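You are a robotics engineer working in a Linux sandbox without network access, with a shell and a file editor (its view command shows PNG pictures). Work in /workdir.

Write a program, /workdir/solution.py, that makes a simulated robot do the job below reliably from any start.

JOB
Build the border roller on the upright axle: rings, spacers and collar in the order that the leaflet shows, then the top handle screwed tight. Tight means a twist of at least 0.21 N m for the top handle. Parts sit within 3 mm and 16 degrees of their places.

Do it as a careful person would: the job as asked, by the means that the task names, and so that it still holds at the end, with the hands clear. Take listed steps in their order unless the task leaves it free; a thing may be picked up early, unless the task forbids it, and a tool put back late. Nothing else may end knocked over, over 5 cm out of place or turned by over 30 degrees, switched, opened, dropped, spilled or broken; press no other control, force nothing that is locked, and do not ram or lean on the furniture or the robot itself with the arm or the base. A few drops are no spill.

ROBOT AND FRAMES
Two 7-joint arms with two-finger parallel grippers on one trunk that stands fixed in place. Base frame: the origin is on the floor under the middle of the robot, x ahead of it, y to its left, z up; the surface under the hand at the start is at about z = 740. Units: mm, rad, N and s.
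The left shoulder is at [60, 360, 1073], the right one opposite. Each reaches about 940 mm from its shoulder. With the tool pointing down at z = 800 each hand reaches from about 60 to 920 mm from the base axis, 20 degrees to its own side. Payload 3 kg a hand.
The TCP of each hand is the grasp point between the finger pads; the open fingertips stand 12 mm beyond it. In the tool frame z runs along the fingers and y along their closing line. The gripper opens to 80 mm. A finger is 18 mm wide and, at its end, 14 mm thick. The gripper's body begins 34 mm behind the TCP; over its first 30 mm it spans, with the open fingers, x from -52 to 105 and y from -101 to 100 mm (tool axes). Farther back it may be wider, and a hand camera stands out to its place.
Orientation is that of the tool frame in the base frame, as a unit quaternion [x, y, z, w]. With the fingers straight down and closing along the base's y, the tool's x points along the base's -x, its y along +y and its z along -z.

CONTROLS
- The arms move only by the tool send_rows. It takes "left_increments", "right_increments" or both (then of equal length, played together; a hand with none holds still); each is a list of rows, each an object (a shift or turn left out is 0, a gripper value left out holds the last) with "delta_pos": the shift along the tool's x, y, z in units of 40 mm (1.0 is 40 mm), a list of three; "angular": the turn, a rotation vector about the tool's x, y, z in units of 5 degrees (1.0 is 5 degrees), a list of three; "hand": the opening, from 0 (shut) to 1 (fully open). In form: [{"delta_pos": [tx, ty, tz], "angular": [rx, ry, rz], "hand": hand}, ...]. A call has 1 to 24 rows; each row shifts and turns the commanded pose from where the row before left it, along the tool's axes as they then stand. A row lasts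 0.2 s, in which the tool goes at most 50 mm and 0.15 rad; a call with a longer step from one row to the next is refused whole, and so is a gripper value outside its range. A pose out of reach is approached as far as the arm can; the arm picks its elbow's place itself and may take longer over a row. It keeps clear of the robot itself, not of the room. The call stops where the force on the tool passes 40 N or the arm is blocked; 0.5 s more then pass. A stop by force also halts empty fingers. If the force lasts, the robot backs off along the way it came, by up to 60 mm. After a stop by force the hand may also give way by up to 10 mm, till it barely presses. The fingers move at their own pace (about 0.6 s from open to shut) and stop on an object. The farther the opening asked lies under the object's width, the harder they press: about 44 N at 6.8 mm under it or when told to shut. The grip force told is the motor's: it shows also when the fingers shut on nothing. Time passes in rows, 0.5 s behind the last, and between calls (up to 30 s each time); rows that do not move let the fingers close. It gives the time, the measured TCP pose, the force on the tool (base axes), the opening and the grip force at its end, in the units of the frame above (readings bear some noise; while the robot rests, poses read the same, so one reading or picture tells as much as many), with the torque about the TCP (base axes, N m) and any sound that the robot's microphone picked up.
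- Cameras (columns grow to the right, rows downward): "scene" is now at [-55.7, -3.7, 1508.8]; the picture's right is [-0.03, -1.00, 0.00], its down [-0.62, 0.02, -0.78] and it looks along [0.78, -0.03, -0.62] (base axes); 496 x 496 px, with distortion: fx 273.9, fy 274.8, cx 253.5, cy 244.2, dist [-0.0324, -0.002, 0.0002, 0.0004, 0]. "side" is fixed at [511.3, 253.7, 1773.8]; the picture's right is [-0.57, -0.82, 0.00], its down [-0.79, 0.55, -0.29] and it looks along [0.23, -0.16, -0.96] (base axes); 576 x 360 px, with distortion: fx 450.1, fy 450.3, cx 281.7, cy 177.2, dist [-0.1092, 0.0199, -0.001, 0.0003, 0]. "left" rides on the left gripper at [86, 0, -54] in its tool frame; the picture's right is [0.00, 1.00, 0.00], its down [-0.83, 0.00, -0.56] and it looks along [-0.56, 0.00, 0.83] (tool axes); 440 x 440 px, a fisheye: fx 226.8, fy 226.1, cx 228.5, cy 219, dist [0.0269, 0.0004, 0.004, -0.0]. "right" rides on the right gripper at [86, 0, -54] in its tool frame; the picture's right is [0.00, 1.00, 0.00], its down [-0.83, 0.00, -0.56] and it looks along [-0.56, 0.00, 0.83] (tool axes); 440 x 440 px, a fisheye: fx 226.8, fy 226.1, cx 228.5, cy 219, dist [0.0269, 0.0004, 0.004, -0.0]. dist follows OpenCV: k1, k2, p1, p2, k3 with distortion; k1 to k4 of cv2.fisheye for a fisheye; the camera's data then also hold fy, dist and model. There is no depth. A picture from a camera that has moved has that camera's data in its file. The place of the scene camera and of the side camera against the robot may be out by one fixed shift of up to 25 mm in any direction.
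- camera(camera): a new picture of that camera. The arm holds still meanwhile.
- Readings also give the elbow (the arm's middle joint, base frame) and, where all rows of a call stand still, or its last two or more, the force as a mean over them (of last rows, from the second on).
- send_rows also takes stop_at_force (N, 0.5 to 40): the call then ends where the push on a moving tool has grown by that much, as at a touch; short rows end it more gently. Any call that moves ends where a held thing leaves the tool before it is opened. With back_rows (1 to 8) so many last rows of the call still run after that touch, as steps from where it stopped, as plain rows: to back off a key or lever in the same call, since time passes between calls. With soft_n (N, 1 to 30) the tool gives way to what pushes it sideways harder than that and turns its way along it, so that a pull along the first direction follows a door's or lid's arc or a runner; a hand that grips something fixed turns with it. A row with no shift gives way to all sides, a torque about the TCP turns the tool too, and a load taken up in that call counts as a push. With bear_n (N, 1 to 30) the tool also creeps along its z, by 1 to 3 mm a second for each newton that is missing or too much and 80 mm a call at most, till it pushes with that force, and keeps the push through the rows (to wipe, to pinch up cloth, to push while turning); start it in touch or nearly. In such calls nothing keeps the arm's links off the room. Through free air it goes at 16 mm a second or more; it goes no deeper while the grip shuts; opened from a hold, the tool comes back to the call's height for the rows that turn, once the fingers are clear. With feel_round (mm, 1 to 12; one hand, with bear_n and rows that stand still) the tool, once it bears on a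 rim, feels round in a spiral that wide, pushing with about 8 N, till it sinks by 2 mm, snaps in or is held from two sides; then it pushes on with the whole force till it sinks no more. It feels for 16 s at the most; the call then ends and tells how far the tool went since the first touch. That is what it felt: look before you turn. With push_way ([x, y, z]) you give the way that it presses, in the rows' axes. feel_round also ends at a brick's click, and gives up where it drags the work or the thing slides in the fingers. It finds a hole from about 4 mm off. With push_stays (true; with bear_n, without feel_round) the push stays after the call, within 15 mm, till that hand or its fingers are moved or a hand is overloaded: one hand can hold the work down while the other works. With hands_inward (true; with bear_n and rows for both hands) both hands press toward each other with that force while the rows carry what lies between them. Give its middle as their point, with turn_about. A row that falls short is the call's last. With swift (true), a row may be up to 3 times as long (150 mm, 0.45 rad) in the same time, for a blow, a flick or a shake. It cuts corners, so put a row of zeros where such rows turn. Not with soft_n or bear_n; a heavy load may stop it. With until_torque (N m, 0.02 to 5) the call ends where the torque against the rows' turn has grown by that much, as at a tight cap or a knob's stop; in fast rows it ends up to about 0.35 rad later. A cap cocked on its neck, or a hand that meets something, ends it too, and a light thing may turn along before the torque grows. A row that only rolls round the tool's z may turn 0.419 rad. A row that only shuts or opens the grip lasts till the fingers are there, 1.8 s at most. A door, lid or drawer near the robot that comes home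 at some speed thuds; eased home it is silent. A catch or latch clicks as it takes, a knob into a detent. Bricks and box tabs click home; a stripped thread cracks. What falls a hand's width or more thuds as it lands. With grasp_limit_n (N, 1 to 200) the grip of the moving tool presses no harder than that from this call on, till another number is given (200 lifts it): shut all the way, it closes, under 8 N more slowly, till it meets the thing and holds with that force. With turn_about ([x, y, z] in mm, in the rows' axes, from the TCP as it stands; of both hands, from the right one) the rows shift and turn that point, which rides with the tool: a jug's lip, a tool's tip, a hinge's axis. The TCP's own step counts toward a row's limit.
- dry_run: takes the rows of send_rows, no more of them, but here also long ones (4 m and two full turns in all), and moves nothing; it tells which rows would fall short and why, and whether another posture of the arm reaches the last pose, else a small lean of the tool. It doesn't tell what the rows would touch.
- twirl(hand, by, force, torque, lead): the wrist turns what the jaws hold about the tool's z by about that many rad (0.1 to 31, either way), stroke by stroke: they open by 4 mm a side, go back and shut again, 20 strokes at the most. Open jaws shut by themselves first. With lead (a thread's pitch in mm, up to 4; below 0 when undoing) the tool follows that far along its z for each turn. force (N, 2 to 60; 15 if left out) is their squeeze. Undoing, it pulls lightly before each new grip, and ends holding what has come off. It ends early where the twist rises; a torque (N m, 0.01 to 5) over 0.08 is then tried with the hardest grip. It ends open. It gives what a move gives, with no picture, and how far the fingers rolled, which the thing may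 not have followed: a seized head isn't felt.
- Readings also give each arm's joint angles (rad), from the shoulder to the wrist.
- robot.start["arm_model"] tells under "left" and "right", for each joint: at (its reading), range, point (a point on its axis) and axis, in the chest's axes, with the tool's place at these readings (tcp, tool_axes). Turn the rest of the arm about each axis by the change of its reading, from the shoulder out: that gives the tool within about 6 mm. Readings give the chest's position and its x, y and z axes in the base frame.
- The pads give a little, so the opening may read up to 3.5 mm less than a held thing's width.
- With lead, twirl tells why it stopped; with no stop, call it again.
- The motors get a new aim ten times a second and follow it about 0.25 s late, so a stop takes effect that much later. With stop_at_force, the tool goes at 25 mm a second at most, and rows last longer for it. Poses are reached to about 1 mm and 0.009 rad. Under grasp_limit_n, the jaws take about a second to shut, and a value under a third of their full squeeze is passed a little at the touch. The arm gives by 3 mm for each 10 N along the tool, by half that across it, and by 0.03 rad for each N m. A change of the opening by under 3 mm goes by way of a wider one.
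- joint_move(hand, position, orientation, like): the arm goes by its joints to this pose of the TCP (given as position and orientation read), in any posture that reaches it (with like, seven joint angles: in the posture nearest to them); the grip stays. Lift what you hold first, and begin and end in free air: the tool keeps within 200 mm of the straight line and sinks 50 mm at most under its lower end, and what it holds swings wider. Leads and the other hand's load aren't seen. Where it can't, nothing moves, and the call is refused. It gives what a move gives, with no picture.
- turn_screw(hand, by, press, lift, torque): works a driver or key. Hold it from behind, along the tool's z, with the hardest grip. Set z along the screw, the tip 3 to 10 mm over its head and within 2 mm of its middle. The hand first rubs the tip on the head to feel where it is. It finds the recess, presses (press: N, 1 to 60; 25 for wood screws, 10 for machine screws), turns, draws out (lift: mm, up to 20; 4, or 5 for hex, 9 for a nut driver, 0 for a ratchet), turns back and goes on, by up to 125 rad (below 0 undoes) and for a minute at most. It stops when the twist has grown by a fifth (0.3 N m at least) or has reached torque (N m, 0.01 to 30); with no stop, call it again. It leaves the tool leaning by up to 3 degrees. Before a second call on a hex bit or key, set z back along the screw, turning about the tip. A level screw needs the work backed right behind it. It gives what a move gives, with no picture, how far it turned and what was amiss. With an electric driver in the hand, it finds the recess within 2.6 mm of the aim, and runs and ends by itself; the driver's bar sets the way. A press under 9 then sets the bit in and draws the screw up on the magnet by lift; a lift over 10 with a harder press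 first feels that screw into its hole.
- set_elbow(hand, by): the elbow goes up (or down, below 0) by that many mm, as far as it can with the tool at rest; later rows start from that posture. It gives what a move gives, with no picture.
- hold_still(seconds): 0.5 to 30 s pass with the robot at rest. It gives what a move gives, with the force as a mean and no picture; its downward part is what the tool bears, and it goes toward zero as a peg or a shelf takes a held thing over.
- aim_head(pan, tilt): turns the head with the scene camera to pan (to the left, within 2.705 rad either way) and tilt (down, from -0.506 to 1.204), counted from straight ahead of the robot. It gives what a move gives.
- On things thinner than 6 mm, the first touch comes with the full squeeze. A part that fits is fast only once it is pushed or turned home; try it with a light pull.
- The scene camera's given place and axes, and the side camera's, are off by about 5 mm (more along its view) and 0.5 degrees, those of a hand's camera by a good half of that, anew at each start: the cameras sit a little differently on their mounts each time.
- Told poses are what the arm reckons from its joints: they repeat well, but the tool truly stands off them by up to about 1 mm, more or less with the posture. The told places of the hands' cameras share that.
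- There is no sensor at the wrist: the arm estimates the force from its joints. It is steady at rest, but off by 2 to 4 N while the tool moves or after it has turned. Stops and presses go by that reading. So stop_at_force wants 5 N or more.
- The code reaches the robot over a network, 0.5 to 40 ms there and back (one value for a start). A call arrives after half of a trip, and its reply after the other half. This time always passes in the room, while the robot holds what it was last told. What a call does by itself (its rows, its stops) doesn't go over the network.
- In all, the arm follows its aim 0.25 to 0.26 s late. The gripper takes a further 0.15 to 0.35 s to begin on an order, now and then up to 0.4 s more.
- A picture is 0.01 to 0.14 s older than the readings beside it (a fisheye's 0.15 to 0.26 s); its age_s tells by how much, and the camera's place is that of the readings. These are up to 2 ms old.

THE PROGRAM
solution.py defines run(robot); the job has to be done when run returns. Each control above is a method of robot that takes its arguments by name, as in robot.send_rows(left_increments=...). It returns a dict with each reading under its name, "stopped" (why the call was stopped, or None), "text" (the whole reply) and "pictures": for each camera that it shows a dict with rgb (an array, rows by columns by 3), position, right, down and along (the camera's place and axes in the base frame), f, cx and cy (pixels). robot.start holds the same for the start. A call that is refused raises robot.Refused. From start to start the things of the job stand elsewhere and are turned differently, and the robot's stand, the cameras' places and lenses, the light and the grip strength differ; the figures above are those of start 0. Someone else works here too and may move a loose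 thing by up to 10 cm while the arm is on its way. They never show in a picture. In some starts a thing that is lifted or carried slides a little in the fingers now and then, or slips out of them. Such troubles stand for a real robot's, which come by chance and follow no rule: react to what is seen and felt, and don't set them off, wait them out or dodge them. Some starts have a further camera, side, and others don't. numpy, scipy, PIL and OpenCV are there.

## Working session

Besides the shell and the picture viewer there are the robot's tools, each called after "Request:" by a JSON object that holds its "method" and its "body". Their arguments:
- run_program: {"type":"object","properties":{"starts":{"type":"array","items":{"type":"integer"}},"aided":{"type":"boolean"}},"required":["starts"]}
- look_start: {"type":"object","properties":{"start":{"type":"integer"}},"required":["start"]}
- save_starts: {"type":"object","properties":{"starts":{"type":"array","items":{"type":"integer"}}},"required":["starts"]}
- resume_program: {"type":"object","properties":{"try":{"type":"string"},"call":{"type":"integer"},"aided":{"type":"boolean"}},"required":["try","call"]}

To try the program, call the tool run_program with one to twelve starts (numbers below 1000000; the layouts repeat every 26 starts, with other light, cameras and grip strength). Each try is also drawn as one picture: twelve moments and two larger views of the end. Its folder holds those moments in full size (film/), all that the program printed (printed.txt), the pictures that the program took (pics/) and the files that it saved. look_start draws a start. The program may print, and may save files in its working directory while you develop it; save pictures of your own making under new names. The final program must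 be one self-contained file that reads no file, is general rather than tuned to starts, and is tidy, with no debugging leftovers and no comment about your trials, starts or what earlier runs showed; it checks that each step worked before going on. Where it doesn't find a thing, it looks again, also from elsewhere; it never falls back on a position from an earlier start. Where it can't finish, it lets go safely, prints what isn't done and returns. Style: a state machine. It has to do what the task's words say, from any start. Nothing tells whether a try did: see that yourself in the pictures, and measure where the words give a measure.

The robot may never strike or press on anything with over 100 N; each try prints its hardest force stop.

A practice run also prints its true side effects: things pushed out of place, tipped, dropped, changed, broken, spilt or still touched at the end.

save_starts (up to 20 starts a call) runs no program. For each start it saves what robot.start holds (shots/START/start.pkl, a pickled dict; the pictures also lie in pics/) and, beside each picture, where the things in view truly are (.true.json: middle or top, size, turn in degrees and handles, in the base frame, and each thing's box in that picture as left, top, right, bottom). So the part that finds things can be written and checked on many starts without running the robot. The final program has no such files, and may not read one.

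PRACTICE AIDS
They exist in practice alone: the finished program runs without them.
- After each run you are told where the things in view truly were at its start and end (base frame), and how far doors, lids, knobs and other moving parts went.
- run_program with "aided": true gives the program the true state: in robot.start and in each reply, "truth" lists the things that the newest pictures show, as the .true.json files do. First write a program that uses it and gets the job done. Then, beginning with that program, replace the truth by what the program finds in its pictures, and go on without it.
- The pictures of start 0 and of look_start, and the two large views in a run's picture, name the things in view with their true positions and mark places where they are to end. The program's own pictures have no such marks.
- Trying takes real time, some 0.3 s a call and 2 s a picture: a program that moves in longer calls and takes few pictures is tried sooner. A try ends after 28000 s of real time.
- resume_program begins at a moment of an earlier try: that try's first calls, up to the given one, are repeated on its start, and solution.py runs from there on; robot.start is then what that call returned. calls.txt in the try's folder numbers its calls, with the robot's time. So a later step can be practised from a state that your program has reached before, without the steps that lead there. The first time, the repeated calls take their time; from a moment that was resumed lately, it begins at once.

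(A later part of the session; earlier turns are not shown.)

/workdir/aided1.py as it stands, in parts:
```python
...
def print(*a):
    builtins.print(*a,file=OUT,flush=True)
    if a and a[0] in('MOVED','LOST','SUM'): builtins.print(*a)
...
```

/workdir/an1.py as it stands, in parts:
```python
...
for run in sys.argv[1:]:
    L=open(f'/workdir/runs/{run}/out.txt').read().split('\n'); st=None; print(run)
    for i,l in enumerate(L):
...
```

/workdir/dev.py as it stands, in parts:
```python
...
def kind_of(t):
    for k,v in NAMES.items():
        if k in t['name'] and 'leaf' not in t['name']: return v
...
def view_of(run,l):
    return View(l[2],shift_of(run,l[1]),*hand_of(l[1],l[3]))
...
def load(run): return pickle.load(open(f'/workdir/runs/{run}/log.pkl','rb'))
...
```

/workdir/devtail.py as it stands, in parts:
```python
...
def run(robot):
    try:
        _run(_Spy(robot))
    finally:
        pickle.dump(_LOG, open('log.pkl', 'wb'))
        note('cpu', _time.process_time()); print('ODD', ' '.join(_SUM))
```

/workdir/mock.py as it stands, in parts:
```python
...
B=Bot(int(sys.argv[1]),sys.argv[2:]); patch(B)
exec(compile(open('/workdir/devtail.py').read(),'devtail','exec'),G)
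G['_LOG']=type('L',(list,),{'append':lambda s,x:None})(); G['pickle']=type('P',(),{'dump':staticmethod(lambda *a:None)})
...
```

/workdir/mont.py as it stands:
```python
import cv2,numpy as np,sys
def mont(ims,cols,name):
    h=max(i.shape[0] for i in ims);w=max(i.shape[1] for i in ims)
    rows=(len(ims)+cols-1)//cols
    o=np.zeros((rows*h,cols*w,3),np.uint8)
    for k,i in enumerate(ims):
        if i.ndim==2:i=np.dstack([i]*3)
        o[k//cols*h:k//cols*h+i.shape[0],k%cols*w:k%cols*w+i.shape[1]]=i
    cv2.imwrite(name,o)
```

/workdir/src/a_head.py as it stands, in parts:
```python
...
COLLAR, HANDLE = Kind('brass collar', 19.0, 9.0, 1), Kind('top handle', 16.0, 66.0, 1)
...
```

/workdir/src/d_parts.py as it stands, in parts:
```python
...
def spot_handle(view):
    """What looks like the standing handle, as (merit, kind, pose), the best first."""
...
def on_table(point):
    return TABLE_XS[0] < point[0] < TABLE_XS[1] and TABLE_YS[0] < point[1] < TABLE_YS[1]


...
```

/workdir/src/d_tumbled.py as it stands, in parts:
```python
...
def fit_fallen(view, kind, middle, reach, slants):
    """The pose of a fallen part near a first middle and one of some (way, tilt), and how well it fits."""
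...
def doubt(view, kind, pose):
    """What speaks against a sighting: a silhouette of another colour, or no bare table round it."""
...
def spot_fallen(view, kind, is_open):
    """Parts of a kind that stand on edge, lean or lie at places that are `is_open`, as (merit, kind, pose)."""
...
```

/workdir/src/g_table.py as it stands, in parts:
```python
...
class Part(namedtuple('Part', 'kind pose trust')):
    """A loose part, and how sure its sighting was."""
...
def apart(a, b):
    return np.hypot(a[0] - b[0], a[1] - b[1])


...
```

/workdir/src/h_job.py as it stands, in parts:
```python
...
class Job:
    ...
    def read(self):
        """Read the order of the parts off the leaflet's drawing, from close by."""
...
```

```bash
cd /workdir && python - <<'E'
s=open('devtail.py').read()
s=s.replace("print('ODD', ' '.join(_SUM))","print('ODD', ' '.join(k + ('x%d' % n if n > 1 else '') for k, n in Counter(s for s in _SUM if not s.endswith(('search>choose', 'recover>choose', 'set_down>recover'))).items()))")
open('devtail.py','w').write(s)
E
awk '/== choose 10/{f=1} f' runs/018_start17/out.txt | grep -E "==|parts|picture|seen" | head -40 | cut -c1-170; echo; awk '/== choose 10/{f=1} f' runs/018_start1/out.txt | grep -E "==|parts|picture|seen" | head -36 | cut -c1-170
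```

```text
== choose 10 top handle
== hover 10 top handle
#264 picture 59 right [('top handl', [655.0, -251.0, 754.0], 107.0, 91)]
    parts []
== choose 10 top handle
== search 10 top handle
#268 picture 60 right []
    parts []
== choose 10 top handle
== search 10 top handle
#271 picture 61 right []
    parts [('top', 656, -250, 0.32, 'tilt90')]
== choose 10 top handle
== hover 10 top handle
#275 picture 62 right [('top handl', [655.0, -251.0, 754.0], 107.0, 91)]
    parts []
== choose 10 top handle
== search 10 top handle
#279 picture 63 right []
    parts [('top', 656, -249, 0.23, 'tilt90')]
== choose 10 top handle
== hover 10 top handle
#283 picture 64 right [('top handl', [655.0, -251.0, 754.0], 107.0, 91)]
    parts []
== choose 10 top handle
== search 10 top handle
#287 picture 65 right []
    parts [('top', 657, -254, 0.14, 'tilt90')]
== choose 10 top handle
== hover 10 top handle
#291 picture 66 right [('top handl', [655.0, -251.0, 754.0], 107.0, 91)]
    parts [('top', 654, -251, 0.27, 'tilt90')]
== pick 10 top handle
#295 picture 67 right [('top handl', [655.0, -251.0, 754.0], 107.0, 91)]
    seen part [ 654.7 -250.9  756. ] [ 19.7  23.4 -86.9] 0.39
#298 picture 68 right [('top handl', [655.0, -251.0, 754.0], 107.0, 91)]
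    seen part [ 659.4 -249.4  756. ] [ 14.1  23.4 -86.9] 0.25
== hover 10 top handle
#302 picture 69 right [('top handl', [655.0, -251.0, 754.0], 107.0, 91)]
    parts []

== choose 10 top handle
== hover 10 top handle
#396 picture 83 right []
    parts [('top', 705, -230, 0.42, 'tilt90')]
== choose 10 top handle
== hover 10 top handle
#400 picture 84 right [('top handl', [708.0, -229.0, 754.0], -47.0, 91)]
    parts [('top', 706, -230, 0.39, 'tilt90')]
== pick 10 top handle
#404 picture 85 right [('top handl', [708.0, -229.0, 754.0], -47.0, 91)]
    seen part [ 705.4 -230.4  756. ] [ 44.   58.7 -68.2] 0.40
#407 picture 86 right [('top handl', [708.0, -229.0, 754.0], -47.0, 91)]
    seen part [ 702.4 -233.4  756. ] [ 40.4  58.7 -68.2] 0.20
== hover 10 top handle
#411 picture 87 right [('top handl', [708.0, -229.0, 754.0], -47.0, 91)]
    parts [('top', 706, -230, 0.39, 'tilt90')]
== pick 10 top handle
#415 picture 88 right [('top handl', [708.0, -229.0, 754.0], -47.0, 91)]
    seen part [ 705.2 -230.7  756. ] [ 41.9  57.9 -68.9] 0.44
#418 picture 89 right [('top handl', [708.0, -229.0, 754.0], -47.0, 91)]
    seen part [ 711.  -223.7  756. ] [ 46.9  59.6 -67.4] 0.27
== hover 10 top handle
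#422 picture 90 right [('top handl', [708.0, -229.0, 754.0], -47.0, 91)]
    parts [('top', 706, -230, 0.39, 'tilt90')]
== pick 10 top handle
#426 picture 91 right [('top handl', [708.0, -229.0, 754.0], -47.0, 91)]
    seen part [ 704.1 -231.8  756. ] [ 42.3  58.7 -68.2] 0.36
#429 picture 92 right [('top handl', [708.0, -229.0, 754.0], -47.0, 91)]
    seen part [ 709.9 -226.   756. ] [ 30.   57.  -69.7] 0.24
== hover 10 top handle
#433 picture 93 right [('top handl', [708.0, -229.0, 754.0], -47.0, 91)]
    parts [('top', 705, -231, 0.38, 'tilt90')]
== pick 10 top handle
#437 picture 94 right [('top handl', [708.0, -229.0, 754.0], -47.0, 91)]
    seen part [ 706.6 -229.3  756. ] [ 36.2  57.  -69.6] 0.38
#440 picture 95 right [('top handl', [708.0, -229.0, 754.0], -47.0, 91)]
```

```bash
cd /workdir && cat > t31.py <<'E'
from dev import *
ims=[]
for run,idx in (('018_start17',(59,60,62,67,68)),('018_start1',(84,85,86)),('018_start2',None)):
    L=load(run)
    if idx is None:
        n=[i for i,l in enumerate(L) if l[5][0]=='recover'][-1]; idx=(n,n+1,n+2,[i for i,l in enumerate(L) if l[5][0]=='hover'][-1])
    for i in idx:
        l=L[i]; v=view_of(run,l); t=[t for t in l[4] if kind_of(t)==HANDLE]
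        im=l[2]['rgb'][...,::-1].copy(); cv2.putText(im,f'{run[9:]}-{i} {l[5][0]}',(5,20),0,0.6,(0,255,255),2); ims.append(im)
        if t:
            c=np.array(t[0]['centre']); spots=[]; S=spot_fallen(v,HANDLE,lambda p:spots.append(p) or on_table(p))
            p,f=fit_fallen(v,HANDLE,c,3,[(w,np.pi/2) for w in np.arange(24)*np.pi/12])
            print(run,i,[(n,round(apart(p,c))) for n,p in enumerate(spots) if apart(p,c)<40],[(round(float(m),2),round(apart(Part(HANDLE,p,0).middle,c))) for m,_,p in S],'true fit %.2f doubt %.2f'%(f,doubt(v,HANDLE,p)),[(round(float(m),2),round(apart(p,c))) for m,_,p in spot_handle(v)][:2])
mont(ims,4,'v/a.png')
E
python t31.py; awk '/DROP top/{f=1} f' runs/018_start2/out.txt | grep -E "parts" | uniq -c | head -12 | cut -c1-150
```

```text
018_start17 59 [(0, 8)] [(0.26, 1)] true fit 0.54 doubt 0.27 []
018_start17 60 [(0, 5)] [(0.26, 2), (-0.34, 461), (-0.4, 313)] true fit 0.38 doubt 0.07 []
018_start17 62 [(0, 6)] [(0.28, 1)] true fit 0.56 doubt 0.24 []
018_start17 67 [(0, 34)] [(0.01, 16)] true fit 0.40 doubt 0.18 []
018_start17 68 [] [] true fit 0.25 doubt 0.19 []
018_start1 84 [(0, 8)] [(0.44, 2)] true fit 0.61 doubt 0.12 []
018_start1 85 [(0, 14)] [(0.17, 6)] true fit 0.40 doubt 0.19 []
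018_start1 86 [] [(-0.84, 26)] true fit 0.28 doubt 0.42 []
018_start2 143 [(0, 6)] [(0.26, 11), (-0.28, 435), (-0.78, 96)] true fit 0.35 doubt 0.00 []
018_start2 144 [(0, 3)] [(0.21, 2), (-0.9, 194), (-0.56, 507)] true fit 0.36 doubt 0.11 []
018_start2 145 [(0, 1)] [(0.4, 2), (-0.57, 502), (-0.81, 188)] true fit 0.44 doubt 0.00 [(0.2, 18)]
018_start2 172 [(0, 7)] [(0.32, 1), (-1.31, 150)] true fit 0.36 doubt 0.00 []
      1     parts [('lon', 973, 143, 0.23, 'tilt35'), ('sho', 656, -1011, 0.09), ('bra', 674, -477, 0.26, 'tilt35'), ('red', 923, -68, 0.46)]
      1     parts [('lon', 973, 143, 0.23, 'tilt35'), ('sho', 656, -1011, 0.09), ('bra', 674, -477, 0.26, 'tilt35'), ('red', 925, -67, 0.45)]
      2     parts [('lon', 973, 143, 0.23, 'tilt35'), ('sho', 656, -1011, 0.09), ('bra', 674, -477, 0.26, 'tilt35'), ('red', 925, -67, 0.51), ('top', 
      1     parts [('lon', 973, 143, 0.23, 'tilt35'), ('sho', 656, -1011, 0.09), ('bra', 674, -477, 0.26, 'tilt35'), ('top', 713, -78, 0.21, 'tilt90')
      1     parts [('lon', 973, 143, 0.23, 'tilt35'), ('sho', 656, -1011, 0.09), ('bra', 674, -477, 0.26, 'tilt35'), ('red', 926, -66, 0.41), ('top', 
      1     parts [('lon', 973, 143, 0.23, 'tilt35'), ('sho', 656, -1011, 0.09), ('bra', 674, -477, 0.26, 'tilt35'), ('red', 927, -66, 0.38), ('top', 
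      1     parts [('lon', 973, 143, 0.23, 'tilt35'), ('sho', 656, -1011, 0.09), ('bra', 674, -477, 0.26, 'tilt35'), ('top', 715, -86, 0.16, 'tilt90')
      1     parts [('lon', 973, 143, 0.23, 'tilt35'), ('sho', 656, -1011, 0.09), ('bra', 674, -477, 0.26, 'tilt35'), ('red', 925, -66, 0.42), ('top', 
      1     parts [('lon', 973, 143, 0.23, 'tilt35'), ('sho', 656, -1011, 0.09), ('bra', 674, -477, 0.26, 'tilt35'), ('red', 925, -66, 0.42)]
      1     parts [('lon', 973, 143, 0.23, 'tilt35'), ('sho', 656, -1011, 0.09), ('bra', 674, -477, 0.26, 'tilt35'), ('red', 925, -71, 0.46)]
      1     parts [('lon', 973, 143, 0.23, 'tilt35'), ('sho', 656, -1011, 0.09), ('bra', 674, -477, 0.26, 'tilt35'), ('red', 925, -70, 0.44)]
      1     parts [('lon', 973, 143, 0.23, 'tilt35'), ('sho', 656, -1011, 0.09), ('bra', 674, -477, 0.26, 'tilt35'), ('red', 925, -70, 0.44), ('top', 
```

View /workdir/v/a.png

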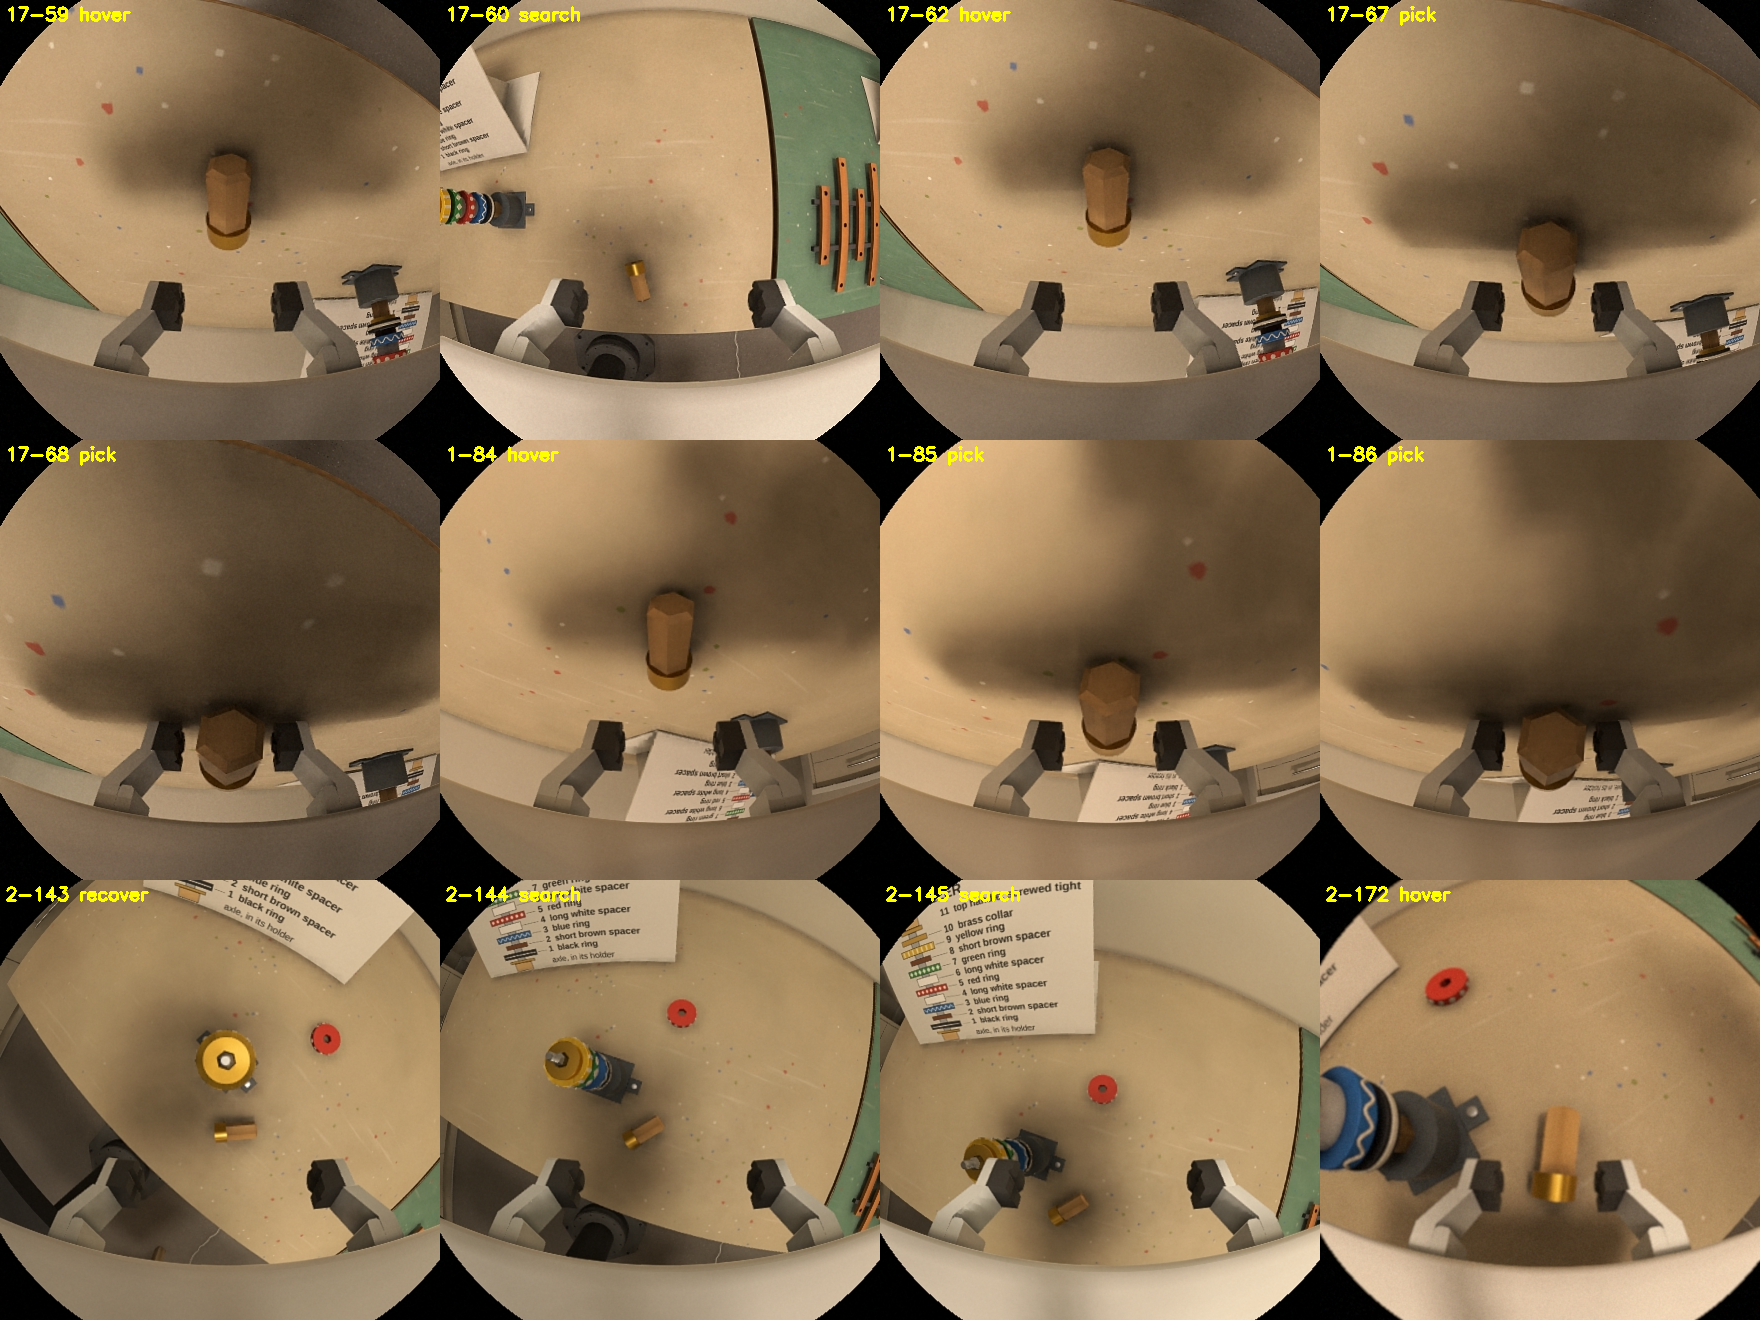

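```bash
cd /workdir && cat > t32.py <<'E'
from dev import *
import re
ims=[]
for run,pats in (('018_start19',('DROP short','DROP yellow','DROP brass')),('018_start18',('DROP red',))):
    L=load(run); txt=open(f'runs/{run}/out.txt').read()
    for pat in pats:
        a=txt.rindex(pat); seg=txt[a:]; seg=seg[:seg.index('FAIL')]
        pics=[int(m) for m in re.findall(r'picture (\d+)',seg)]
        print(pat,seg[:60].split('\n')[0]); 
        P=re.findall(r'parts (.*)',seg); key=pat[5:8]
        print('   ',[re.findall(r"\('%s[^)]*\)"%key,p) for p in P[:7]]); print('   ',re.findall(r'seen part.*',seg)[:3])
        hov=[i for i in pics if L[i][5][0] in('hover','pick')]
        for i in [pics[0],pics[1]]+(hov[:2] or pics[2:4]):
            l=L[i]; im=l[2]['rgb'][...,::-1].copy(); cv2.putText(im,f'{run[9:]}-{i} {l[5][0]}',(5,20),0,0.6,(0,255,255),2); ims.append(im[:400])
        print('   ',[(t['name'][:8],t['centre'],t['tilt']) for t in L[pics[0]][4] if kind_of(t) and kind_of(t).name[:3]==key])
mont(ims,4,'v/a.png')
E
python t32.py
```

```text
DROP short DROP short brown spacer [729.6   1.6 972.2]
    [["('sho', 742, 70, 0.38)"], ["('sho', 742, 68, 0.47)"], ["('sho', 742, 68, 0.47)"], ["('sho', 742, 68, 0.47)"], ["('sho', 742, 68, 0.47)"], ["('sho', 742, 68, 0.47)"], ["('sho', 742, 68, 0.47)", "('sho', 835, 504, 0.17, 'tilt62')"]]
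    []
    [('short sp', [777.0, 11.0, 832.0], 0), ('short sp', [742.0, 69.0, 744.0], 180)]
DROP yellow DROP yellow ring [727.7  47.8 952.6]
    [["('yel', 738, 72, 0.5)"], ["('yel', 737, 72, 0.52)"], ["('yel', 738, 72, 0.54)"], ["('yel', 740, 72, 0.54)"], ["('yel', 740, 72, 0.53)"], ["('yel', 740, 72, 0.53)"], ["('yel', 741, 73, 0.54)"]]
    ['seen part [737.4  72.8 746. ] [-8.  0.  0.] 0.55', 'seen part [738.2  71.6 746. ] [-9.8  0.   0. ] 0.51', 'seen part [738.   71.9 746. ] [-7.3  0.   0. ] 0.57']
    [('bar patt', [739.0, 73.0, 753.0], 18)]
DROP brass DROP brass collar [731.5 -38.4 953.1]
    [["('bra', 731, -32, 0.5)"], ["('bra', 731, -32, 0.42)"], ["('bra', 730, -31, 0.37)"], ["('bra', 732, -31, 0.47)"], ["('bra', 732, -31, 0.47)"], ["('bra', 732, -30, 0.39)"], ["('bra', 732, -30, 0.39)"]]
    []
    [('brass co', [732.0, -32.0, 747.0], 8)]
DROP red DROP red ring [732.4 -26.8 990.8]
    [["('red', 619, 59, 0.36)"], [], ["('red', 623, 52, 0.5)"], [], ["('red', 622, 54, 0.47)"], [], []]
    ['seen part [624.4  52.7 746. ] [2.9 0.  0. ] 0.25', 'seen part [625.2  51.7 746. ] [4.8 0.  0. ] 0.25', 'seen part [624.8  51.  746. ] [-46.1   0.    0. ] 0.28']
    [('dot patt', [625.0, 55.0, 758.0], 180)]
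```

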